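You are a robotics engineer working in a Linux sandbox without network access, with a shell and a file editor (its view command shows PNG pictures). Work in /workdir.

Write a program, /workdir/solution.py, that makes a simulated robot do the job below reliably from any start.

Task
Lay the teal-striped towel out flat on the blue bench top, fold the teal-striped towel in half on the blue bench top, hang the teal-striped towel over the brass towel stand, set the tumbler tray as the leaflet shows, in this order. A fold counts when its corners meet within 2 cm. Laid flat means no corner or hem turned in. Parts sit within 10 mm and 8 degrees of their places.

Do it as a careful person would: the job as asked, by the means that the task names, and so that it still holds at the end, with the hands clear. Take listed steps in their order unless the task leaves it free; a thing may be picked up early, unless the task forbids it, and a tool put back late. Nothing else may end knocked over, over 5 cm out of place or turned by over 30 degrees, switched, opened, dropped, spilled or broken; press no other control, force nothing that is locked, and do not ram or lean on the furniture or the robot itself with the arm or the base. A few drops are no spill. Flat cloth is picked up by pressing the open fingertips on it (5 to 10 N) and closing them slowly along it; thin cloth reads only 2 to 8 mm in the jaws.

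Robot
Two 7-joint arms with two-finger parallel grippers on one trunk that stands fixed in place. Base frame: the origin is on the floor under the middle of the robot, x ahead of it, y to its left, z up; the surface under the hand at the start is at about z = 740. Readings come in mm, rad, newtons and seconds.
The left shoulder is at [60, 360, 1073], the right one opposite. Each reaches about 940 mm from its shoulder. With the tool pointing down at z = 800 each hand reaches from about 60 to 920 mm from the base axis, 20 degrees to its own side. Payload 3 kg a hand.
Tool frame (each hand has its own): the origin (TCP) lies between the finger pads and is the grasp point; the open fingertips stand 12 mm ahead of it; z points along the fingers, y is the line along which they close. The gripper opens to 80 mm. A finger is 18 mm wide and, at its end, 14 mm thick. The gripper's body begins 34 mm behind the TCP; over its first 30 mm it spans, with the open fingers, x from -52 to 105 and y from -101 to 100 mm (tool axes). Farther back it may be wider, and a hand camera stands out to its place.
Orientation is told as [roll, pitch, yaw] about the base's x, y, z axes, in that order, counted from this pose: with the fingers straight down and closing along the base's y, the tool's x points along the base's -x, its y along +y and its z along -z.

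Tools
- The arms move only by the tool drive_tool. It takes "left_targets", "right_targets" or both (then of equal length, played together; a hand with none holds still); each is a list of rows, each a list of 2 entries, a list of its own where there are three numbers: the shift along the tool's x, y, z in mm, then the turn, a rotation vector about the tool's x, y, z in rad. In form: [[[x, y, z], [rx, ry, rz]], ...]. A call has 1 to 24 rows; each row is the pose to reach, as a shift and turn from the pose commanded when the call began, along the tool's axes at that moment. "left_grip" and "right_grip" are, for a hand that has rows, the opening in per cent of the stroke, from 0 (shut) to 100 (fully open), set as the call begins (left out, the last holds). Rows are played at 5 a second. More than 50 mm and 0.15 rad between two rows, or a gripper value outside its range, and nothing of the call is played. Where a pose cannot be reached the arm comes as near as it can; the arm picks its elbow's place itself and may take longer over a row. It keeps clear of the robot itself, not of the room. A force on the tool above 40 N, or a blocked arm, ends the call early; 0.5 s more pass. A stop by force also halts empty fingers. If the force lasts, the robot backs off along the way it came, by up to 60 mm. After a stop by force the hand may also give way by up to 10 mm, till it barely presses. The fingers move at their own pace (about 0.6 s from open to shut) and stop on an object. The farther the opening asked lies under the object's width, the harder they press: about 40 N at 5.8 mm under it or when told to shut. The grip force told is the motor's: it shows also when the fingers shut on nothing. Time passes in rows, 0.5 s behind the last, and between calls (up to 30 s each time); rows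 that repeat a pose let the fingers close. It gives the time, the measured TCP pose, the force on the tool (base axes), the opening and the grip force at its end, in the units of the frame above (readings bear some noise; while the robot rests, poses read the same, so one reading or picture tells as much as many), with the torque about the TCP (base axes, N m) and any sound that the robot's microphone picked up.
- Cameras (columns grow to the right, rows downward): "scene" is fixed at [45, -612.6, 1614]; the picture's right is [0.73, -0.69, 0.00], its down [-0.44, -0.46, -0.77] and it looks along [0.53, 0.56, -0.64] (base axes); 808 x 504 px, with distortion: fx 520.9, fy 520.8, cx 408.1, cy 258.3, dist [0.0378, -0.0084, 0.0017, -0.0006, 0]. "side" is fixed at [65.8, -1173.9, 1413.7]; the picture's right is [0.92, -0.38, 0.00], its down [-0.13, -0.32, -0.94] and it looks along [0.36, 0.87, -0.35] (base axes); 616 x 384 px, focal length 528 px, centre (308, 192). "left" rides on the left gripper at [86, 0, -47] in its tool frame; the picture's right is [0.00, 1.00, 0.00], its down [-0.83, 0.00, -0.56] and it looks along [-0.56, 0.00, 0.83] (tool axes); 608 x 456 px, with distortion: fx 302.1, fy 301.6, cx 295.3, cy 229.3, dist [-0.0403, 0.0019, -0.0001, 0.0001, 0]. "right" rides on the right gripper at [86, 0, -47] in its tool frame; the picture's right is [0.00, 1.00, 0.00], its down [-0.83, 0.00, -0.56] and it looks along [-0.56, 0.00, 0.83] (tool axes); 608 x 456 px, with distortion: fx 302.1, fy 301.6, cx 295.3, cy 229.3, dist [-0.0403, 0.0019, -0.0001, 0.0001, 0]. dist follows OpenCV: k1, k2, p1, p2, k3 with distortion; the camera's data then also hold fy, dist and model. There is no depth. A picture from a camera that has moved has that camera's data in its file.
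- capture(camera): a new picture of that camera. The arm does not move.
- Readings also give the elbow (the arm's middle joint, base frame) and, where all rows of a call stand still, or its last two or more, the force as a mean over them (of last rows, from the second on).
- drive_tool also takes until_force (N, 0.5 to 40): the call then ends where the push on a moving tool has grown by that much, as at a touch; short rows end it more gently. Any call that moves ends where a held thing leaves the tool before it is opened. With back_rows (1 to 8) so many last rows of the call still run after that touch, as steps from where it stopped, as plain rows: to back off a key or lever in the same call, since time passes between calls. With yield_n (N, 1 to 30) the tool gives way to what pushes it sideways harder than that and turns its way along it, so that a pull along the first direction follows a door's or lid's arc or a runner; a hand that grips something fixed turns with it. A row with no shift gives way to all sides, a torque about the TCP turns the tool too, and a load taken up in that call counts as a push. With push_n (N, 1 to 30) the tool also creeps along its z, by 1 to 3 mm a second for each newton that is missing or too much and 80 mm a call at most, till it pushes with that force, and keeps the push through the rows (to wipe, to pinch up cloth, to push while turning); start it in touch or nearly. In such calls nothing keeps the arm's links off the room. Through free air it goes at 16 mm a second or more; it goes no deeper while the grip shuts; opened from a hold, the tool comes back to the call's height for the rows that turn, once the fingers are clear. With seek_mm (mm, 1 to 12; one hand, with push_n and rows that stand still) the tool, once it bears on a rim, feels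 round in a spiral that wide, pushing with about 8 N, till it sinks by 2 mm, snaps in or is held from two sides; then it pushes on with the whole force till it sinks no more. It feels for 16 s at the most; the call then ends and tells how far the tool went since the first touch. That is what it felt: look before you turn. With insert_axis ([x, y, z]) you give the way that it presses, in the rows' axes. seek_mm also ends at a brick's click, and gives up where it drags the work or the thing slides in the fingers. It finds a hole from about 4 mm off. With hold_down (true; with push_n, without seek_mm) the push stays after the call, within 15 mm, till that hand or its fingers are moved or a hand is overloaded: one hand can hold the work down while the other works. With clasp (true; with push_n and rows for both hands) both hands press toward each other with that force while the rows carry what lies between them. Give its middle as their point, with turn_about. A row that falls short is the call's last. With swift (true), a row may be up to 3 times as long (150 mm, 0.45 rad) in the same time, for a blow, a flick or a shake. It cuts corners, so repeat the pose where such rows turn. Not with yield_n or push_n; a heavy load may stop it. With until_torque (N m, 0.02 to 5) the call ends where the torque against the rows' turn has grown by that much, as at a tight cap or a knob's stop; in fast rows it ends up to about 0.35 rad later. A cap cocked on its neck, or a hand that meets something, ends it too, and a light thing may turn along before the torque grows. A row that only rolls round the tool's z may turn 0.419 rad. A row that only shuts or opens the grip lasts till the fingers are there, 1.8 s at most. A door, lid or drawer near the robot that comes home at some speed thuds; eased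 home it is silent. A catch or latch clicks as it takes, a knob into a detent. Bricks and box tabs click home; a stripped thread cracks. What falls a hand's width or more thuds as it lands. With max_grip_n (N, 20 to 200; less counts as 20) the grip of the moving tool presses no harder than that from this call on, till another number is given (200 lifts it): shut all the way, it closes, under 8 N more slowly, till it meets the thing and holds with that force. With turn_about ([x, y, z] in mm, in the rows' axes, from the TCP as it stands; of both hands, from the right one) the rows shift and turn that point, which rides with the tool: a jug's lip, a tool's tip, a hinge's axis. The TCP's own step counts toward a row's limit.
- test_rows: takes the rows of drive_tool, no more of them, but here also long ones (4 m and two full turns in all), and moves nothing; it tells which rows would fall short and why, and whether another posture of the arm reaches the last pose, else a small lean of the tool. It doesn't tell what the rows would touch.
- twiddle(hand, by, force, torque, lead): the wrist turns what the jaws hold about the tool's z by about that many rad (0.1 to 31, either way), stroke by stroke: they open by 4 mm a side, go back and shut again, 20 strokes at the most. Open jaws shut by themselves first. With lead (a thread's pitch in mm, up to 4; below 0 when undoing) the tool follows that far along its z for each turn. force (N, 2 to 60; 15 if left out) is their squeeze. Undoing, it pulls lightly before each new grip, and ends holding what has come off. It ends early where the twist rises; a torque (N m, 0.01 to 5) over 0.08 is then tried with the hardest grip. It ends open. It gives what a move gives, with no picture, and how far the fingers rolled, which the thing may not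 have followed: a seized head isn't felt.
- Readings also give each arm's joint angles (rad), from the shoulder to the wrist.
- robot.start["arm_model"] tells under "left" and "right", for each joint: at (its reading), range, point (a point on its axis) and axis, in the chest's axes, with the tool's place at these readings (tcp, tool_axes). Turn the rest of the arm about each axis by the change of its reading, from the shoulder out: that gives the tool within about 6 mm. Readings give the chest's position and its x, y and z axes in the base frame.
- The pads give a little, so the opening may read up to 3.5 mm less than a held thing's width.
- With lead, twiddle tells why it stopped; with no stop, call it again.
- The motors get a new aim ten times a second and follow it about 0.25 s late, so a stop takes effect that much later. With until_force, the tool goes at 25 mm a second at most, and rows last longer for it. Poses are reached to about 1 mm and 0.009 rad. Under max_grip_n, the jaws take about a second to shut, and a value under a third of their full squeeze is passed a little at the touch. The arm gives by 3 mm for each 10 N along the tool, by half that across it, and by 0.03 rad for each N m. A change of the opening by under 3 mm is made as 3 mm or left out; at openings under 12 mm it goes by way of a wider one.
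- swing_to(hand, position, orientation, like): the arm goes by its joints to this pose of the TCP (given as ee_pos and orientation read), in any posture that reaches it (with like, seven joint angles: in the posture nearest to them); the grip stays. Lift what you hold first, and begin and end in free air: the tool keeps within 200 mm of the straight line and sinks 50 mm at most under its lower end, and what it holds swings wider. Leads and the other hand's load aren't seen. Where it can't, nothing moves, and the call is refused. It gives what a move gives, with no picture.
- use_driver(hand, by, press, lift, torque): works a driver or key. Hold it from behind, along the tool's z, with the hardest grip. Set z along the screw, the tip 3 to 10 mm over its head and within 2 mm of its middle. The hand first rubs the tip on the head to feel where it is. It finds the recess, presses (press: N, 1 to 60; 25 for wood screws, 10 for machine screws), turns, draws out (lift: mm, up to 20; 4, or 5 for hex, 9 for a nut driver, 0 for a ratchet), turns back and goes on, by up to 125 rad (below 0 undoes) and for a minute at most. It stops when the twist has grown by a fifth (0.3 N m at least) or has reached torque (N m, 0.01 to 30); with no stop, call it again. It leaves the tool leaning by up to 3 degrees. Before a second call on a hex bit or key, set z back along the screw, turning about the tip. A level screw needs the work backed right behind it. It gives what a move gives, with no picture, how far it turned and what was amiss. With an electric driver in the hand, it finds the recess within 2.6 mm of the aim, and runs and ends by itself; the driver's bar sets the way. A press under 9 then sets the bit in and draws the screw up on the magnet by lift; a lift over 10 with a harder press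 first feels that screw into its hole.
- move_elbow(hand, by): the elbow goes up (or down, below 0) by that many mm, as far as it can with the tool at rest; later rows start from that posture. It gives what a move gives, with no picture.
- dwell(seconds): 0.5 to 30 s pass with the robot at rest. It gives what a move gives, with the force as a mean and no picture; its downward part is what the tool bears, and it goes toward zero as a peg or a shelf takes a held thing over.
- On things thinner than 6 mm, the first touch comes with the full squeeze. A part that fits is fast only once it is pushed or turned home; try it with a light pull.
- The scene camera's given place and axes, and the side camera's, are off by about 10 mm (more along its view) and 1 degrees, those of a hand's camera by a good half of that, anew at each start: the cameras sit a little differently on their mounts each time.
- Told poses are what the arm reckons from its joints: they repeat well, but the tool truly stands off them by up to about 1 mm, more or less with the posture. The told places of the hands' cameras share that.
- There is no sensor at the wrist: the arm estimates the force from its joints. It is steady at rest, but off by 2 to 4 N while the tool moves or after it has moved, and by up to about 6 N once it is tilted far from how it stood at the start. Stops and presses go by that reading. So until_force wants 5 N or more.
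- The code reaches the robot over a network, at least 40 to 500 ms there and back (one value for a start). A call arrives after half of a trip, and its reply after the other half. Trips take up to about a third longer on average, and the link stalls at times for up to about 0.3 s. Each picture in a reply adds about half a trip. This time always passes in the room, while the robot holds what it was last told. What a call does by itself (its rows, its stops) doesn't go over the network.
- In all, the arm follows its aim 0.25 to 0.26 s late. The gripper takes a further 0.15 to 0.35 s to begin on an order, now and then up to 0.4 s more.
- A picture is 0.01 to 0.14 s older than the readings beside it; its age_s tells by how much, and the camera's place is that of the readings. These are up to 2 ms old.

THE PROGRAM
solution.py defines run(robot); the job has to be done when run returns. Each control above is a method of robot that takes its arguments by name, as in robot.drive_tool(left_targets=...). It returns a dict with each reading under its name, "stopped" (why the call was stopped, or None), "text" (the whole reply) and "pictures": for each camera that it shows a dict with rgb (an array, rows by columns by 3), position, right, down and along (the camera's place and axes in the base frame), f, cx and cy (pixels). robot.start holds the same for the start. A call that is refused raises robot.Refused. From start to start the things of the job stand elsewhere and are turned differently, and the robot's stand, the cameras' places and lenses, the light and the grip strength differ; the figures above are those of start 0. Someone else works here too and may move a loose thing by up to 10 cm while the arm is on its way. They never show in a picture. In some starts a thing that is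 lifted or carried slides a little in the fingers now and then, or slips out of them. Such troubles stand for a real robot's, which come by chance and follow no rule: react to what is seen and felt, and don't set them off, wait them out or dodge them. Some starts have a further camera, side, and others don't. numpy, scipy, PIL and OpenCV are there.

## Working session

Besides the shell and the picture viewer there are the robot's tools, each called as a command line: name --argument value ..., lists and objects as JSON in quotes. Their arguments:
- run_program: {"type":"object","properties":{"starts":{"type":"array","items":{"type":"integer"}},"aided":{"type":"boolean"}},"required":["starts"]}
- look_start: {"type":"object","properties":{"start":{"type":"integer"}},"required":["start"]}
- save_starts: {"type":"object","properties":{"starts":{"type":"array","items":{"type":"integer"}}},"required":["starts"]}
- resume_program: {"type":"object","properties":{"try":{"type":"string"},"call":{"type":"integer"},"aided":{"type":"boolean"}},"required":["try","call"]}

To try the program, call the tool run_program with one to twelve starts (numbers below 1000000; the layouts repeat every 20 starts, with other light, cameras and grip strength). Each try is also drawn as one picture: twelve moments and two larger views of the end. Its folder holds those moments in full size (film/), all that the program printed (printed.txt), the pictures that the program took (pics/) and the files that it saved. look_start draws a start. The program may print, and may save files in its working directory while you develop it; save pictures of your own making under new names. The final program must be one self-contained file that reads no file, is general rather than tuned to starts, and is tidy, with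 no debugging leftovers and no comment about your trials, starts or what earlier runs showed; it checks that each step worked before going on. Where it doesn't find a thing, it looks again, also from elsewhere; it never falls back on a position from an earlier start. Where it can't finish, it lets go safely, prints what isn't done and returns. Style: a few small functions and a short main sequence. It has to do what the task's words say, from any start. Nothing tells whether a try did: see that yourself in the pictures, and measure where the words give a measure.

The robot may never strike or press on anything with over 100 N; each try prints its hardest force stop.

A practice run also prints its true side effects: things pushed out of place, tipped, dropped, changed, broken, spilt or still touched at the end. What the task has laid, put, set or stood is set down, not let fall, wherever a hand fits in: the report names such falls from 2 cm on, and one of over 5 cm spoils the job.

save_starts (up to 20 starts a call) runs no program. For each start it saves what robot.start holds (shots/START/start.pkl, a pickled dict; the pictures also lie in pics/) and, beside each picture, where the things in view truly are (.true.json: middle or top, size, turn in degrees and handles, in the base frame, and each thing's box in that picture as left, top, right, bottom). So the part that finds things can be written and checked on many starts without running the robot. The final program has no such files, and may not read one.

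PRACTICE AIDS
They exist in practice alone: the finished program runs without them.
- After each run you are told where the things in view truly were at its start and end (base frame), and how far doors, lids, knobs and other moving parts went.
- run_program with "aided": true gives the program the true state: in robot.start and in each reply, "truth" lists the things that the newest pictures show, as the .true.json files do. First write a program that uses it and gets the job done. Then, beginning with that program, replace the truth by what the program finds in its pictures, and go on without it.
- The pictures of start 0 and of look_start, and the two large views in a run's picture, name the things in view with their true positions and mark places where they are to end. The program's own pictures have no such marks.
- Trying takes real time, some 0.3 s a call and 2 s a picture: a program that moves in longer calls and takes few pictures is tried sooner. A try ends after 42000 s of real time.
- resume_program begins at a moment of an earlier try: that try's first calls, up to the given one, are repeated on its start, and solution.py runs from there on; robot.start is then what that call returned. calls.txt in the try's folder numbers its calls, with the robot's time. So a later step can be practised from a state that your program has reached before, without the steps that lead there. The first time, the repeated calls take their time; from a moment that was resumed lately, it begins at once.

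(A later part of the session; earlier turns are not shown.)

View /workdir/tmp/s.png

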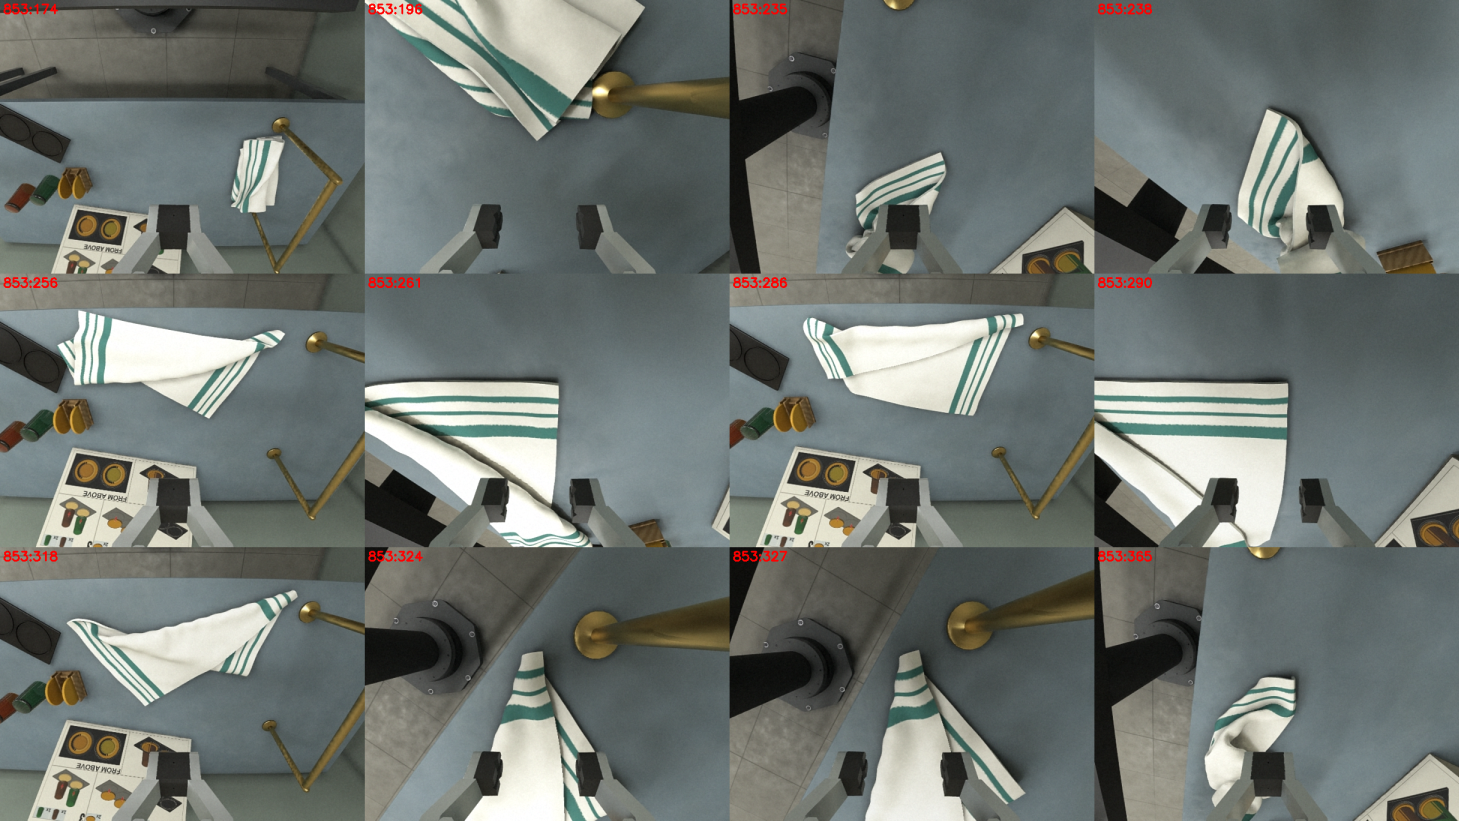

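```bash
cd /workdir && ls && cat make.sh && wc -l src/*.py && cat src/t_job.py src/dev.py
```

```text
base.py
f.sh
lg.sh
lib0.py
make.sh
montage.py
pics
runs
sheet.py
shots
solution.py
src
src_ctx10
src_ctx11
src_ctx4
src_ctx5
src_ctx6
src_ctx7
src_ctx8
src_ctx9
start0
t1.py
tmp
#!/bin/bash
# make.sh [dev tail files...]; without arguments: the final program
cd /workdir
if [ $# = 0 ]; then cat src/p[1-9].py | grep -v '^ *\(DEBUG\|FAILED\|CHECKPOINT\)(' > solution.py; else cat src/p[1-9].py "$@" > solution.py; fi
python3 -m pyflakes solution.py 2>/dev/null; python3 -c "import ast;ast.parse(open('solution.py').read())"; wc -l solution.py
   89 src/dev.py
   16 src/layouts.py
  422 src/p1.py
  211 src/p2.py
  100 src/p3.py
  462 src/p4.py
  207 src/p5.py
  201 src/p6.py
   86 src/p7.py
    6 src/t.py
   15 src/t0.py
   25 src/t_drop.py
    4 src/t_job.py
 1844 total
for n in 'plan_flat pinch slide trail spread put_down lay_down untuck smooth take_any_end take_near_edge hem_shift plan_fold pick_up set_down lay_mat stand_up'.split(): traced(n)
_set_tray = set_tray
def set_tray(cell):
    tell(cell, 'towel done', cell.lifts, cell.setbacks); _set_tray(cell); tell(cell, 'tray done', cell.setbacks)


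# ---- dev
import time, pickle, traceback
np.set_printoptions(precision=0, suppress=True, linewidth=200)
LOG = open('log.txt', 'w')
def say(cell, *a):
    print('[%5.1f]' % cell.state['time_s'], *a, file=LOG, flush=True)
def tell(cell, *a):
    say(cell, *a); print('[%5.1f]' % cell.state['time_s'], *a)
DEBUG = say
def truth(cell, rep):
    for t in rep.get('truth') or []:
        if 'own_corners' in t: say(cell, 'TRUTH', t['own_corners'], t['lies_open'], t['top_z'])
def snap(cell, *cams):
    for c in cams:
        if c == 'side' and 'side' not in cell.cams: c = 'scene'
        truth(cell, cell.robot.capture(camera=c))
def traced(name, before=(), after=(), show=True):
    f = globals()[name]
    def g(cell, *a, **k):
        snap(cell, *before); t = time.process_time()
        r = f(cell, *a, **k)
        if show: say(cell, name, *[x for x in a if isinstance(x, str)], '' if r is None or isinstance(r, (View, dict)) else r, 'L', cell.pose('left'), cell.width('left'), 'R', cell.pose('right'), cell.width('right'), 'cpu %.1f' % (time.process_time() - t))
        snap(cell, *[a[0] if c == 'hand' else c for c in after])
        return r
    globals()[name] = g
_locate = locate
def locate(views, model, guess, span, turn=0):
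    m = _locate(views, model, guess, span, turn); print('    locate', model.material, np.array(guess), span, '->', np.array2string(m.place, precision=1), '%.2f' % m.score, file=LOG, flush=True); return m
def dump(cell, tag, **extra):
    pickle.dump(dict(mounts=cell.mounts, tints=cell.tints, places=cell.places, bodies=cell.bodies, front=cell.front, towel=cell.towel, shapes=cell.shapes, **extra), open(tag + '.pkl', 'wb'))
    say(cell, 'CHECKPOINT', tag)
class Spy:
    def __init__(self, robot): self._r = robot; self.start = robot.start; self.Refused = robot.Refused
    def __getattr__(self, n):
        f = getattr(self._r, n)
        def g(**k):
            r = f(**k)
            if n == 'test_rows' and 'short' in r['text']: print('    no reach:', r['text'][:260].replace('\n', ' '), file=LOG, flush=True)
            if n == 'drive_tool' and (r['stopped'] or 'sound' in r['text'].lower() or 'heard' in r['text'].lower()): print('    [%.1f] stop/sound:' % r['time_s'], r['stopped'], [l for l in r['text'].split('\n') if 'sound' in l.lower() or 'heard' in l.lower()], file=LOG, flush=True)
            if n in ('drive_tool', 'move_elbow', 'swing_to'):
                for h in HANDS:
                    e, t = np.array(r[h + '_elbow']) - SHOULDER[h], np.array(r[h + '_ee_pos']) - SHOULDER[h]
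                    off = e[:2] @ unit(bearing(t) + 90)
                    if POSTURE[0] or abs(off) > 130 and (h + '_targets' in k or k.get('hand') == h): print('    [%.1f] posture' % r['time_s'], n[:4], h, np.array(r[h + '_ee_pos']), np.degrees(r[h + '_orientation']), 'off %.0f' % off, np.round(r[h + '_joint angles'], 1).tolist(), file=LOG, flush=True)
            if r.get('time_s', 0) > LIMIT[0]: raise RuntimeError('dev time limit')
            return r
        return g
POSTURE, LIMIT = [0], [1500]
def make_cell(robot):
    cell = Cell(Spy(robot)); cell.cams = list(robot.start.get('pictures', {}))
    return cell
def failed(cell, e):
    tb = [f.name for f in traceback.extract_tb(e.__traceback__) if f.name != 'g']
    tell(cell, 'SETBACK', str(e)[:120], '>'.join(tb[1:])); say(cell, traceback.format_exc()); snap(cell, 'side', 'left', 'right')
_search = search
def search(views, model, spots, yaws=(0,), count=1):
    m = _search(views, model, spots, yaws, count)
    if len(yaws) == 24: print('    search', model.material, '->', np.array2string(m[0].place, precision=1), '%.2f' % m[0].score, file=LOG, flush=True)
    return m
def restore(robot, f):
    cell = make_cell(robot); d = pickle.load(open(f, 'rb')) if isinstance(f, str) else f
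    for k in 'mounts tints places bodies front shapes towel'.split():
        if k in d: setattr(cell, k, d[k])
    cell.shapes['tray'] = tray_shape(); cell.note('tray', cell.places['tray']); cell.shapes.setdefault('mat', ring(MAT_RADIUS, BENCH + 6)); cell.cams = ['side']
    return cell, d
FAILED = failed
def CHECKPOINT(cell, tag):
    dump(cell, tag); snap(cell, 'side')
_init = Cell.__init__
def _spy_init(self, robot):
    _init(self, robot if isinstance(robot, Spy) else Spy(robot)); self.cams = list(robot.start.get('pictures', {}))
Cell.__init__ = _spy_init
_run = run
def run(robot):
    try: _run(robot)
    except Exception as e:
        print(traceback.format_exc(), file=LOG, flush=True); print('CRASH', repr(e)[:150], [(f.name, f.lineno) for f in traceback.extract_tb(e.__traceback__)][-4:])
def look_hem(cell):
    S = cell.places['stand']
    ways = [[shifted(viewpoint(S[:2], d, yaw, tilt), dz=120)] for tilt in (70, 60, 50) for d in (290, 260) for yaw in (-90, -70, -55)]
    try: cell.go('left', ways, 0, 'x', enough=30)
    except Setback as e: return say(cell, 'no hem look', e)
    v = cell.look('left')
    up, across = np.meshgrid(np.arange(240, 30, -.5), np.arange(190, -190, -.5), indexing='ij')
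    P = put(np.column_stack([across.ravel(), 0 * up.ravel() + 15, BENCH + up.ravel()]), S).reshape(*up.shape, 3)
    cv2.imwrite('hem.png', np.nan_to_num(v.read(v.rgb.astype('f4'), P)).astype('u1')[..., ::-1])
    say(cell, 'hem look', cell.pose('left')); cell.park('left')
```

```bash
cd /workdir && cat src/p1.py src/p2.py
```

```text
"""Lay a towel flat, fold it, hang it over its stand, then set the tumbler tray.

Lengths are in mm and angles in degrees, in the base frame. A hand's pose is
[x, y, z, roll, pitch, yaw]; the place of a thing on the bench is [x, y, yaw].
"""
import itertools
from collections import namedtuple
from contextlib import suppress

import cv2
import numpy as np
from scipy.optimize import least_squares
from scipy.spatial.transform import Rotation

HANDS = ("left", "right")
SIDE, OTHER = {"left": 1, "right": -1}, {"left": "right", "right": "left"}
SHOULDER = {"left": np.array([60, 360, 1073]), "right": np.array([60, -360, 1073])}
MID_YAW = {"left": -65, "right": 65}       # middle of each wrist's travel
CAMERA = np.array([86, 0, -47])            # hand camera in the tool frame
CAMERA_TILT = 34                           # between its view and the fingers

BENCH = 740
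CLOTH = BENCH + 4
TOWEL_LENGTH, TOWEL_WIDTH = 480, 298
INSET = 20                                 # a corner is pinched this far inside both edges
CREASE_INSET = 42                          # the folded towel is pinched this far from its crease
RAIL, RAIL_LENGTH = BENCH + 213, 360
LEAFLET_SLOPE, LEAFLET_HEIGHT = np.tan(np.radians(30)), 262
TRAY_FLOOR, RING_OFFSET = BENCH + 6, 47    # the rings lie this far from the tray's middle
MAT_RADIUS, MAT_TOP = 38, TRAY_FLOOR + 6
MAT_CENTRE, SLOTS = BENCH + 44, (22, -22)  # where the mats stand in their rack
GLASS_HEIGHT = 85


class Setback(Exception):
    """A step did not come out as it should."""


class OutOfReach(Setback):
    """An arm cannot get where it is needed."""


# ------------------------------------------------------------------ geometry

def unit(yaw):
    return np.array([np.cos(np.radians(yaw)), np.sin(np.radians(yaw))])


def bearing(vector):
    return np.degrees(np.arctan2(vector[1], vector[0]))


def wrap(angle, middle=0, period=360):
    return (angle - middle + period / 2) % period - period / 2 + middle


def ramp(value, low, high):
    return np.clip((value - low) / (high - low), 0, 1)


def lattice(*ticks):
    return np.array(list(itertools.product(*ticks)), float)


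def rod(start, end, count):
    return np.linspace(start, end, count)


def ring(radius, z, angles=range(0, 360, 20)):
    return np.array([[*(radius * unit(angle)), z] for angle in angles])


def put(points, places):
    """Points of a thing's own frame in the base frame, for one place or many."""
    x, y, yaw = np.moveaxis(np.asarray(places, float)[..., None], -2, 0)
    u, v, z = np.asarray(points, float).T
    cos, sin = np.cos(np.radians(yaw)), np.sin(np.radians(yaw))
    return np.stack(np.broadcast_arrays(x + u * cos - v * sin, y + u * sin + v * cos, z), -1)


def axes_of(pose):
    turn = Rotation.from_euler("xyz", np.asarray(pose)[..., 3:], degrees=True)
    return turn.as_matrix() @ np.diag([-1, 1, -1])


def hand_pose(xy, z, yaw, pitch=0, roll=0):
    return np.array([xy[0], xy[1], z, roll, pitch, yaw], float)


def shifted(pose, dx=0, dy=0, dz=0):
    return np.add(pose, [dx, dy, dz, 0, 0, 0])


def backed_off(pose, distance):
    return shifted(pose, *(-distance * axes_of(pose)[:, 2]))


def viewpoint(xy, distance, yaw=0, tilt=5, aside=0):
    """The hand's pose from which its camera sees a spot of the bench, `tilt` off the vertical
    and `aside` off the picture's middle, away from the fingers."""
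    pose = hand_pose(xy, BENCH, yaw, CAMERA_TILT - aside - tilt)
    ahead, across = unit(CAMERA_TILT - aside)
    return shifted(pose, *(-axes_of(pose) @ (CAMERA + distance * np.array([-across, 0, ahead]))))


# ------------------------------------------------------------------ pictures

class View:
    """A hand camera's picture, with the correction of that camera's mount."""

    def __init__(self, picture, mount=np.zeros(6)):
        told = np.column_stack([picture[key] for key in ("right", "down", "along")])
        self.origin = picture["position"] + told @ mount[3:]
        self.axes = told @ Rotation.from_rotvec(mount[:3]).as_matrix()
        self.lens = np.array([[picture["f"], 0, picture["cx"]],
                              [0, picture.get("fy", picture["f"]), picture["cy"]], [0, 0, 1]])
        self.dist = np.array(picture.get("dist", np.zeros(5)), float)
        self.rgb = np.asarray(picture["rgb"])
        self.maps = {}

    def pixels(self, points):
        x, y, z = np.moveaxis((points - self.origin) @ self.axes, -1, 0)
        x, y = x / np.maximum(z, 1), y / np.maximum(z, 1)
        r2 = np.minimum(x * x + y * y, 3)
        gain = 1 + self.dist[0] * r2 + self.dist[1] * r2 * r2
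        return np.stack([x * gain, y * gain], -1) * np.diag(self.lens)[:2] + self.lens[:2, 2]

    def rays(self, pixels):
        """Unit directions in the camera's own axes."""
        flat = cv2.undistortPoints(pixels.reshape(-1, 1, 2), self.lens, self.dist)[:, 0]
        rays = np.column_stack([flat, np.ones(len(flat))])
        return rays / np.linalg.norm(rays, axis=1, keepdims=True)

    def read(self, image, points):
        """The image's values where the points appear; NaN outside the picture."""
        pixels = self.pixels(points).astype(np.float32).reshape(-1, 2)
        rows = np.resize(pixels, (len(pixels) // 1000 + 1, 1000, 2))
        values = cv2.remap(image, rows, None, cv2.INTER_LINEAR, borderValue=(np.nan,) * 3)
        return values.reshape(-1, *image.shape[2:])[:len(pixels)].reshape(
            points.shape[:-1] + image.shape[2:])

    def logs(self):
        return np.log(cv2.GaussianBlur(self.rgb.astype(np.float32), (0, 0), 0.7) + 2)

    def classify(self, tint, pose, opening):
        """Rate each pixel from 0 to 1 for each material, by its colour against the bench's."""
        logs = self.logs()
        red, blue = (logs[..., c] - logs[..., 1] - tint[c] for c in (0, 2))
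        bench = ramp(np.hypot(red, blue), 0.09, 0.04)
        light = logs[..., 1] - np.median(logs[..., 1][bench >= min(1, bench.max())])
        white = ramp(light + 1.5 * np.clip(red - blue, 0, 0.2), 0.35, 0.55) * ramp(blue, -0.35, -0.25)
        teal = ramp(red - 0.8 * blue, -0.05, -0.25) * ramp(logs[..., 0], np.log(245), np.log(215))
        darker = cv2.morphologyEx(logs[..., 0], cv2.MORPH_BLACKHAT, np.ones((41, 41)))
        warm = ramp(red, 0.12, 0.22) * ramp(blue, -0.25, -0.4)
        mat = warm * ramp(blue, -0.65, -0.95)
        tray = ramp(red, 0.03, 0.07) * ramp(red - blue, 0.45, 0.35) * ramp(light, 0.3, 0.1)
        maps = {"bench": bench * ramp(light, 0.5, 0.35), "teal": teal, "warm": warm,
                "stripe": ramp(red - 0.8 * blue, 0.12, -0.05) * ramp(darker, 0.03, 0.15),
                "striped": cv2.dilate(teal, np.ones((21, 21))),
                "cloth": np.minimum(white + teal, 1),
                "brass": warm * ramp(red, 0.45, 0.35),
                "green": ramp(blue, -0.08, -0.2) * ramp(red, 0.04, -0.04) * (1 - teal),
                "brown": ramp(red, 0.15, 0.35) * ramp(red + blue, -0.12, 0.02),
                "mat": mat, "tray": tray, "tray or mat": np.maximum(tray, mat)}
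        hidden = np.zeros(light.shape, np.float32)
        for side in (1, -1):
            finger = [[x, side * (opening / 2 + y), z] for x in (-12, 12)
                      for y, z in ((-4, 14), (17, 14), (-4, -12), (17, -4), (8, -34), (46, -34))]
            outline = self.pixels(pose[:3] + finger @ axes_of(pose).T).astype(np.int32)
            cv2.fillConvexPoly(hidden, cv2.convexHull(outline), np.nan)
        self.maps = {name: (cv2.GaussianBlur(image, (0, 0), 0.7) + hidden).astype(np.float32)
                     for name, image in maps.items()}
        return self


def bench_tint(views):
    """Log colour of the bench against its green: the bluest wide area in one camera's pictures."""
    spots = lattice(range(250, 900, 10), range(-600, 500, 10), [BENCH])
    colours = np.concatenate([view.read(view.logs(), spots) for view in views])
    colours = (colours - colours[:, 1:2])[~np.isnan(colours[:, 0])]
    blueness = colours[:, 2] - colours[:, 0]
    return np.median(colours[abs(blueness - np.percentile(blueness, 85)) < 0.06], axis=0)


def match_features(views):
    """Features seen in two views: the two views' numbers and the ray in each."""
    found = []
    for view in views:
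        grey = cv2.cvtColor(view.rgb, cv2.COLOR_RGB2GRAY)
        keys, looks = cv2.SIFT_create(1200, contrastThreshold=0.015).detectAndCompute(grey, None)
        found.append((view.rays(cv2.KeyPoint_convert(keys) - 0.25), looks))
    pairs = [(i, j, found[i][0][best.queryIdx], found[j][0][best.trainIdx])
             for i, j in itertools.combinations(range(len(views)), 2)
             for best, second in cv2.BFMatcher().knnMatch(found[i][1], found[j][1], k=2)
             if best.distance < 0.8 * second.distance]
    return [np.array(column) for column in zip(*pairs)]


def calibrate(shots):
    """The mounts that make the matched rays of (hand, picture) shots meet, and where they meet."""
    first, second, ray_a, ray_b = match_features([View(picture) for _, picture in shots])
    spread = np.tile(np.repeat([0.01, 7], 3), 2)

    def meet(guess):
        mounts = dict(zip(HANDS, (guess * spread).reshape(2, 6)))
        views = [View(picture, mounts[hand]) for hand, picture in shots]
        axes, origins = np.array([v.axes for v in views]), np.array([v.origin for v in views])
        a, b = np.einsum("nij,nj->ni", axes[first], ray_a), np.einsum("nij,nj->ni", axes[second], ray_b)
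        base, normal = origins[second] - origins[first], np.cross(a, b)
        size = np.linalg.norm(normal, axis=1)
        s, t = ((np.cross(base, ray) * normal).sum(1) / size ** 2 for ray in (b, a))
        miss = views[0].lens[0, 0] * (base * normal).sum(1) / size / np.hypot(s, t)
        sound = (size > 0.1) & (np.minimum(s, t) > 200) & (np.minimum(s, t) < 1600)
        return miss, sound, origins[first] + a * s[:, None], mounts

    guess = np.zeros(12)
    for gate, scale in ((15, 3), (4, 0.5), (1.5, 0.5)):
        miss, sound = meet(guess)[:2]
        keep = sound & (abs(miss) < gate)
        guess = least_squares(lambda g: np.r_[meet(g)[0][keep] / scale, g], guess, loss="soft_l1").x
    points, mounts = meet(guess)[2:]
    return mounts, points[keep]


# ------------------------------------------------------------ finding things

# A model has a landmark, which must show its material, and cues: each is a material,
# points of the thing that show it and points beside the thing that do not.
Model = namedtuple("Model", "material landmark cues")
Match = namedtuple("Match", "place score")


def glass_radius(from_mouth):
    return np.interp(from_mouth, [0, GLASS_HEIGHT], [29.5, 23.7])


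def glass_points(margin=0):
    return np.concatenate([ring(glass_radius(z) + margin, BENCH + z) for z in (2, 42, 84)])


def glass_model(colour):
    return Model(colour, [0, 0, BENCH + 42], [(colour, glass_points(-3), None)])


def outline_cue(colour, silhouette):
    return colour, np.r_[silhouette(-2), silhouette(-6)], np.r_[silhouette(2), silhouette(6)]


def standing_model(colour, z):
    """The outline of a glass that stands mouth down at a height, seen along its x."""
    def silhouette(margin):
        sides = [ring(glass_radius(up) + margin, z + up, (-90, 90)) for up in range(25, 80, 10)]
        return np.concatenate([ring(glass_radius(85) + margin, z + 85, range(-90, 91, 10)), *sides])
    return Model(colour, [0, 0, z + 85], [outline_cue(colour, silhouette)])


def lying_model(colour):
    """The outline of a glass that lies with its mouth toward its x, seen from above."""
    def silhouette(margin):
        sides = [[GLASS_HEIGHT / 2 - up, side * (glass_radius(up) + margin), BENCH + glass_radius(up)]
                 for up in range(5, 85, 5) for side in (1, -1)]
        ends = lattice(np.array([1, -1]) * (GLASS_HEIGHT / 2 + 2 * margin), range(-18, 19, 6), [BENCH + 27])
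        return np.r_[sides, ends]
    return Model(colour, [0, 0, BENCH + 27], [outline_cue(colour, silhouette)])


def mat_arcs(slots, *radii):
    return np.array([[r * c, slot, MAT_CENTRE + r * s] for slot in slots for r in radii
                     for c, s in map(unit, range(0, 181, 18))]).reshape(-1, 3)


def rack_model(slots):
    return Model("warm", [0, 0, BENCH + 20], [("mat", mat_arcs(slots, 27, 31, 35), mat_arcs(slots, 39, 43))])


def rim_model():
    """A standing mat, seen edge on."""
    return Model("mat", [0, 0, MAT_CENTRE + 36], [("mat", mat_arcs((-2, 0, 2), 36), mat_arcs((-7, -5, 5, 7), 36))])


def mat_model(z):
    return Model("mat", [0, 0, z], [("mat", np.r_[ring(31, z), ring(35, z)], np.r_[ring(39, z), ring(43, z)])])


def outline(half_x, half_y, z, count=10):
    corners = [[half_x * i, half_y * j, z] for i, j in ((1, 1), (-1, 1), (-1, -1), (1, -1), (1, 1))]
    return np.concatenate([rod(a, b, count) for a, b in zip(corners, corners[1:])])


def tray_model():
    def rims(z, *margins):
        return np.concatenate([outline(100 + m, 53 + m, z) for m in margins])
    return Model("tray or mat", [0, 0, TRAY_FLOOR], [("tray", rims(BENCH + 7, -2, -8), rims(BENCH + 4, 3, 9))])


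def stand_points(count):
    ends = [[-RAIL_LENGTH / 2, 0, RAIL], [RAIL_LENGTH / 2, 0, RAIL]]
    return np.concatenate([rod(*ends, count)] + [rod(end, [*end[:2], BENCH + 5], count) for end in ends])


def stand_model():
    skin = np.concatenate([stand_points(10) + offset for offset in 4 * np.r_[np.eye(3), -np.eye(3)]])
    return Model("brass", [0, 0, RAIL], [("brass", skin, None)])


def patch(side, along, across=(3, 9, 16), z=CLOTH):
    """Points of the towel, given from a corner along its long edge and across, in the frame
    of that corner's pinch point: x runs in along the long edge, the hem toward y * side."""
    return (lattice(along, across, [z]) - [INSET, INSET, 0]) * [1, side, 1]


def stripe_cue(side, across):
    return "stripe", patch(side, (19, 22, 42, 63, 73), across), patch(side, (5, 11, 29, 35, 51), across)


def edge_cues(side, size=1, z=CLOTH):
    along, across = size * np.array([6, 14, 24, 34, 46]), size * np.array([4, 9, 14])
    return [("cloth", patch(side, (4, 9), across, z), patch(side, (-4, -9), across, z)),
            ("cloth", patch(side, along, (3, 7), z), patch(side, along, (-3, -7), z))]


def corner_model(side, size=1):
    """A corner that lies flat."""
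    stripes = stripe_cue(side, size * np.array([3, 9, 16]))
    return Model("teal", patch(side, [68], [10])[0], edge_cues(side, size) + [stripes])


def tip_model(side):
    """A corner that sticks out of a heap, however bent; a pleat has more cloth beside it."""
    free = "cloth", patch(side, (6, 20, 34), (3, 7)), patch(side, (-8, 6, 20, 34), (-14, -22, -32))
    striped = "striped", patch(side, (22, 42, 60), [6]), None
    return Model("striped", patch(side, [55], [8])[0], edge_cues(side) + [free, striped])


def end_model():
    """Any end that sticks out of a heap, against its x."""
    beside = np.r_[ring(30, CLOTH, range(60, 301, 20)), ring(42, CLOTH, range(120, 241, 20))]
    return Model("striped", [20, 0, CLOTH], [("cloth", lattice((-16, -8, 4, 20), (-3, 3), [CLOTH]), beside)])


def crease_model(side):
    """An end of the fold's crease; it is pinched farther in than a corner, to catch both layers."""
    deeper = np.array([CREASE_INSET - INSET, -4 * side, 0])
    cues = [(material, on - deeper, off - deeper) for material, on, off in edge_cues(side, 2.2, CLOTH + 6)]
    return Model("cloth", [0, 0, CLOTH + 8], cues)


def shown(views, material, points):
    """How much each point looks like a material, as a mean over the views that see it."""
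    values = np.array([view.read(view.maps[material], points) for view in views])
    seen = ~np.isnan(values)
    return np.where(seen, values, 0).sum(0) / np.maximum(seen.sum(0), min(len(views), 2))


def score(views, cues, places):
    """From 0 to 1; every cue has to fit for a high score."""
    def level(material, points):
        return 0 if points is None else shown(views, material, put(points, places)).mean(-1)
    contrasts = [level(material, on) - level(material, off) for material, on, off in cues]
    return (np.mean(contrasts, axis=0) + np.min(contrasts, axis=0)) / 2


def refine(views, cues, place, turn):
    steps = lattice((0, -1, 1), (0, -1, 1), (0, -1, 1)) * [3, 3, turn]
    for shrink in 0.85 ** np.arange(16):
        trials = place + steps * shrink
        scores = score(views, cues, trials)
        place = trials[scores.argmax()]
    return Match(place, scores.max())


def search(views, model, spots, yaws=(0,), count=1):
    """The best matches of a model whose landmark is at one of the spots, best first."""
    there = shown(views, model.material, np.column_stack([spots, np.full(len(spots), model.landmark[2])]))
    spots = spots[np.argsort(-there)[:min((there > 0.4).sum(), 2500)]]
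    if not len(spots):
        return [Match(np.zeros(3), 0)]
    places = [np.column_stack([spots - put([model.landmark], [0, 0, yaw])[0, :2], np.full(len(spots), yaw)])
              for yaw in yaws]
    scores = np.concatenate([score(views, model.cues, part) for part in places])
    places, matches = np.concatenate(places), []
    for _ in range(count):
        place = places[scores.argmax()]
        matches.append(refine(views, model.cues, place, np.ptp(yaws) / len(yaws) / 2))
        scores[np.linalg.norm(places[:, :2] - place[:2], axis=1) < 50] = -1
    return sorted(matches, key=lambda match: -match.score)


def around(xy, span, step=3):
    ticks = np.arange(-span, span + 1, step)
    return lattice(ticks, ticks) + xy[:2]


def locate(views, model, guess, span, turn=0):
    """The best match within `span` and `turn` of a guessed place."""
    landmark = put([model.landmark], guess)[0]
    return search(views, model, around(landmark, span), guess[2] + np.linspace(-turn, turn, turn // 4 + 1))[0]


def find_front(views):
    """x of the bench's front edge."""
    xs = np.arange(120, 620, 2)
    spots = lattice(xs, range(-550, 400, 10), [BENCH]).reshape(len(xs), -1, 3)
    blue = np.median(shown(views, "bench", spots), axis=1)
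    return xs[np.argmax(blue > 0.3)]


def find_leaflet(points, front):
    """The middle of the leaflet's lower edge with the way it faces, and its half width."""
    points = points[(points[:, 0] > front + 280) & (abs(points[:, 2] - BENCH - 140) < 125)]
    best = np.zeros(len(points), bool)
    for yaw in np.arange(-40, 40, 0.5):
        depth = points[:, :2] @ unit(yaw) - (points[:, 2] - BENCH) * LEAFLET_SLOPE
        near = abs(depth[:, None] - depth[::5]) < 4
        on = near[:, near.sum(0).argmax()]
        if on.sum() > best.sum():
            best, facing, distance = on, yaw, np.median(depth[on])
    if best.sum() < 30:
        raise Setback("the leaflet was not found")
    low, high = np.percentile(points[best, :2] @ unit(facing + 90), [1, 99])
    middle = distance * unit(facing) + (low + high) / 2 * unit(facing + 90)
    return np.array([*middle, facing]), (high - low) / 2 + 30


# ------------------------------------------------------------------ the robot

def hand_boxes(opening):
    """Boxes in the tool frame round the fingers, their links, body, camera, handle and wrist."""
    half = opening / 2
    return np.array([[[-10, -half - 15, -10], [10, half + 15, 12]],
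                     [[-12, -half - 35, -34], [12, half + 35, -10]],
                     [[-52, -101, -110], [35, 101, -34]],
                     [[35, -22, -72], [108, 22, -30]],
                     [[-92, -25, -150], [0, 25, -100]],
                     [[-60, -60, -270], [60, 60, -110]]])


PARKED = {hand: hand_pose([420, 450 * SIDE[hand]], BENCH + 380, MID_YAW[hand] / 2) for hand in HANDS}
EASY_POSTURE = [0, -0.3, 0, 2.2, 0, 1.4, 0]
LOAD = np.array([[-34, -34, -72], [34, 34, 22]])      # round a mat or glass in the fingers


def box_distance(points, low, high):
    """From each point to a box; below zero inside it."""
    beyond = np.maximum(low - points, points - high)
    return np.linalg.norm(np.maximum(beyond, 0), axis=-1) + np.minimum(beyond.max(-1), 0)


def between(waypoints, step=45, turn=7.5):
    """Poses that lead through the waypoints, for one hand or for both, in small enough steps."""
    poses = []
    for start, end in zip(waypoints, waypoints[1:]):
        change = (end - start).reshape(-1, 6)
        count = max(np.linalg.norm(change[:, :3], axis=1).max() / step, abs(change[:, 3:]).sum(1).max() / turn)
        poses.extend(np.linspace(start, end, int(np.ceil(count)) + 1)[1:])
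    return np.array(poses or waypoints[-1:])


def rows_from(start, poses):
    axes = axes_of(start)
    turns = Rotation.from_matrix(axes.T @ axes_of(poses)).as_rotvec()
    return np.stack([(poses[:, :3] - start[:3]) @ axes, turns], 1).tolist()


class Cell:
    """The robot, with what it has found out about its cameras and the bench."""

    def __init__(self, robot):
        self.robot, self.state = robot, dict(robot.start)
        self.mounts, self.tints = {}, {}
        self.shapes = {name: thing.shape for name, thing in THINGS.items()}
        self.shapes["mat"] = ring(MAT_RADIUS, BENCH + 6)
        self.places, self.bodies = {}, {}
        self.front, self.towel, self.lower_corners = None, None, None
        self.load, self.taken_at, self.pinching = None, None, set()
        self.setbacks, self.touch_ups, self.lifts = 0, 0, []

    def pose(self, hand):
        roll, pitch, yaw = np.degrees(self.state[hand + "_orientation"])
        return np.array([*self.state[hand + "_ee_pos"], roll, pitch, wrap(yaw, MID_YAW[hand])])

    def poses(self, names=HANDS):
        return np.array([self.pose(hand) for hand in names])

    def width(self, hand):
        return self.state[hand + "_width"]

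    def picture(self, hand):
        return self.robot.capture(camera=hand)["pictures"][hand]

    def look(self, hand):
        view = View(self.picture(hand), self.mounts[hand])
        return view.classify(self.tints[hand], self.pose(hand), self.width(hand))

    def note(self, name, place):
        self.places[name], self.bodies[name] = place, put(self.shapes[name], place)

    def obstacles(self, without=()):
        return np.concatenate([body for name, body in self.bodies.items() if name not in without])

    def clearance(self, hand, poses, opening, without=()):
        """The least room that the hand and its load have at any of these poses, both from the
        things on the bench and from the pose where the elbow is fully bent."""
        points, boxes, least = self.obstacles(without), hand_boxes(opening), 60
        for pose in np.reshape(poses, (-1, 6)):
            axes = axes_of(pose)
            flange = pose[:3] - 207 * axes[:, 2]
            inward = np.cross(axes[:, 2], np.cross(SHOULDER[hand] - flange, axes[:, 2]))
            wrist = flange + 88 * inward / np.linalg.norm(inward)
            near = points[np.linalg.norm(points - pose[:3], axis=1) < 340] - pose[:3]
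            least = min(least, np.linalg.norm(points - wrist, axis=1).min() - 85,
                        (np.linalg.norm(SHOULDER[hand] - wrist) - 195) / 2,
                        box_distance((near @ axes)[:, None], boxes[:, 0], boxes[:, 1]).min(initial=least))
            if self.load and hand == "right" and self.width(hand) < 65:   # not a mat that is held flat
                least = box_distance(near, *LOAD).min(initial=least)
        return least

    def reaches(self, paths):
        """Whether the hands can follow these waypoints from where they are."""
        poses = between([self.poses(paths), *np.stack(list(paths.values()), 1)], step=1000, turn=100)
        return "short" not in self.robot.test_rows(**self.rows(paths, poses))["text"]

    def rows(self, names, poses):
        return {hand + "_targets": rows_from(self.pose(hand), poses[:, i]) for i, hand in enumerate(names)}

    def move(self, paths, opening=None, step=45, hold=0, **options):
        """Lead hands through their waypoints, {hand: poses}; tells whether a touch ended it."""
        poses = between([self.poses(paths), *np.stack(list(paths.values()), 1)], step)
        poses = np.concatenate([poses, poses[-1:].repeat(hold, 0)])
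        if opening is not None:
            options.update({hand + "_grip": opening / 0.8 for hand in paths})
        for part in np.array_split(poses, -(-len(poses) // 22)):
            catch_up = between([self.poses(paths), part[0]], 48, 8)
            if len(catch_up) > 3:
                break
            self.state.update(self.robot.drive_tool(**self.rows(paths, np.r_[catch_up, part[1:]]), **options))
            stopped = self.state["stopped"]
            if stopped and "until_force" in options and ("as was asked" in stopped or "its limit" in stopped):
                return True
            if stopped:
                raise Setback(stopped)
        missed = np.linalg.norm((self.poses(paths) - poses[-1])[:, :3], axis=1).max()
        if missed > 10 and "push_n" not in options:
            raise OutOfReach("an arm did not reach its pose")
        return False

    def grip(self, hand, opening, hold=2, **options):
        self.move({hand: [self.pose(hand)]}, opening, hold=hold, **options)

    def route(self, hand, poses):
        """The lowest clear way to the first of these poses from which the arm can follow the rest."""
        start, goal = self.pose(hand), poses[0]

        def via(pose, height, out=0):
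            radial = pose[:2] - SHOULDER[hand][:2]
            outward = max(out - np.linalg.norm(radial), 0) * unit(bearing(radial))
            return shifted(pose, *outward, max(height - pose[2], 0))
        middle = (start + goal) / 2
        routes = [[via(start, height, out), via(middle, height, 1.1 * out), via(goal, height, out), goal]
                  for height in (0, BENCH + 180, BENCH + 260, BENCH + 340) for out in (0, 360)]
        opening = self.width(hand)
        ends = max(self.clearance(hand, [start, goal], opening) - 2, -5)
        rooms = np.array([self.clearance(hand, between([start, *route], 25), opening) for route in routes])
        order = np.argsort(-np.minimum(rooms, min(25, ends)), kind="stable")
        return next((routes[i] for i in order[rooms[order] >= min(5, ends)][:3]
                     if self.reaches({hand: routes[i] + list(poses[1:])})), None)

    def swing(self, hand, pose):
        """Go to a pose by the joints, into the arm's easy posture."""
        with suppress(self.robot.Refused):
            self.state.update(self.robot.swing_to(hand=hand, position=pose[:3].tolist(), like=EASY_POSTURE,
                                                  orientation=np.radians(pose[3:]).tolist()))

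    def raise_elbow(self, hand):
        """Bring back an elbow that has swung out sideways, with the hand at rest."""
        elbow, tool = (self.state[hand + part] - SHOULDER[hand] for part in ("_elbow", "_ee_pos"))
        if abs(elbow[:2] @ unit(bearing(tool) + 90)) > 110:
            with suppress(self.robot.Refused):
                self.state.update(self.robot.move_elbow(hand=hand, by=300))

    def relax(self, hand):
        """Untwist the upper arm of a free hand."""
        if abs(self.state[hand + "_joint angles"][2]) > 0.7:
            self.swing(hand, self.pose(hand))

    def unwind(self, hand):
        """Raise the hand, if need be by a swing, and park the arm in its easy posture."""
        pose = self.pose(hand)
        height = max(pose[2], BENCH + 340)
        with suppress(Setback):
            self.move({hand: [shifted(pose, dz=height - pose[2])]})
        if BENCH + 90 < self.pose(hand)[2] < BENCH + 200:
            self.swing(hand, hand_pose(pose, height, pose[5]))
        if self.pose(hand)[2] > BENCH + 200:
            self.swing(hand, PARKED[hand])

    def go(self, hand, ways, opening, what, without=(), enough=15):
        """Of several lists of waypoints, take the first that has room and is in reach, and travel
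        to its beginning. If the arm's posture is in the way, unwind it and try once more."""
        routes = {}

        def usable(way):
            routes[hand] = self.route(hand, way)
            return routes[hand]
        for last in (False, True):
            try:
                way = choose(ways, lambda way: self.clearance(hand, between(way, 25), opening, without),
                             usable, what, enough)
                self.move({hand: routes[hand]}, None if self.load and hand == "right" else opening)
                return way
            except OutOfReach:
                if last:
                    raise
                self.unwind(hand)

    def park(self, hand):
        self.go(hand, [[PARKED[hand]]], 80, "park")
        self.relax(hand)


def choose(options, room, usable, what, enough=15, least=3):
    """The first usable option with enough room; failing that, the usable one with the most."""
    tight = []
    for option in options:
        space = room(option)
        if space >= enough and usable(option):
            return option
        if least <= space < enough:
            tight.append((-space, len(tight), option))
    for _, _, option in sorted(tight):
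        if usable(option):
            return option
    raise OutOfReach("there is no room to " + what)
```

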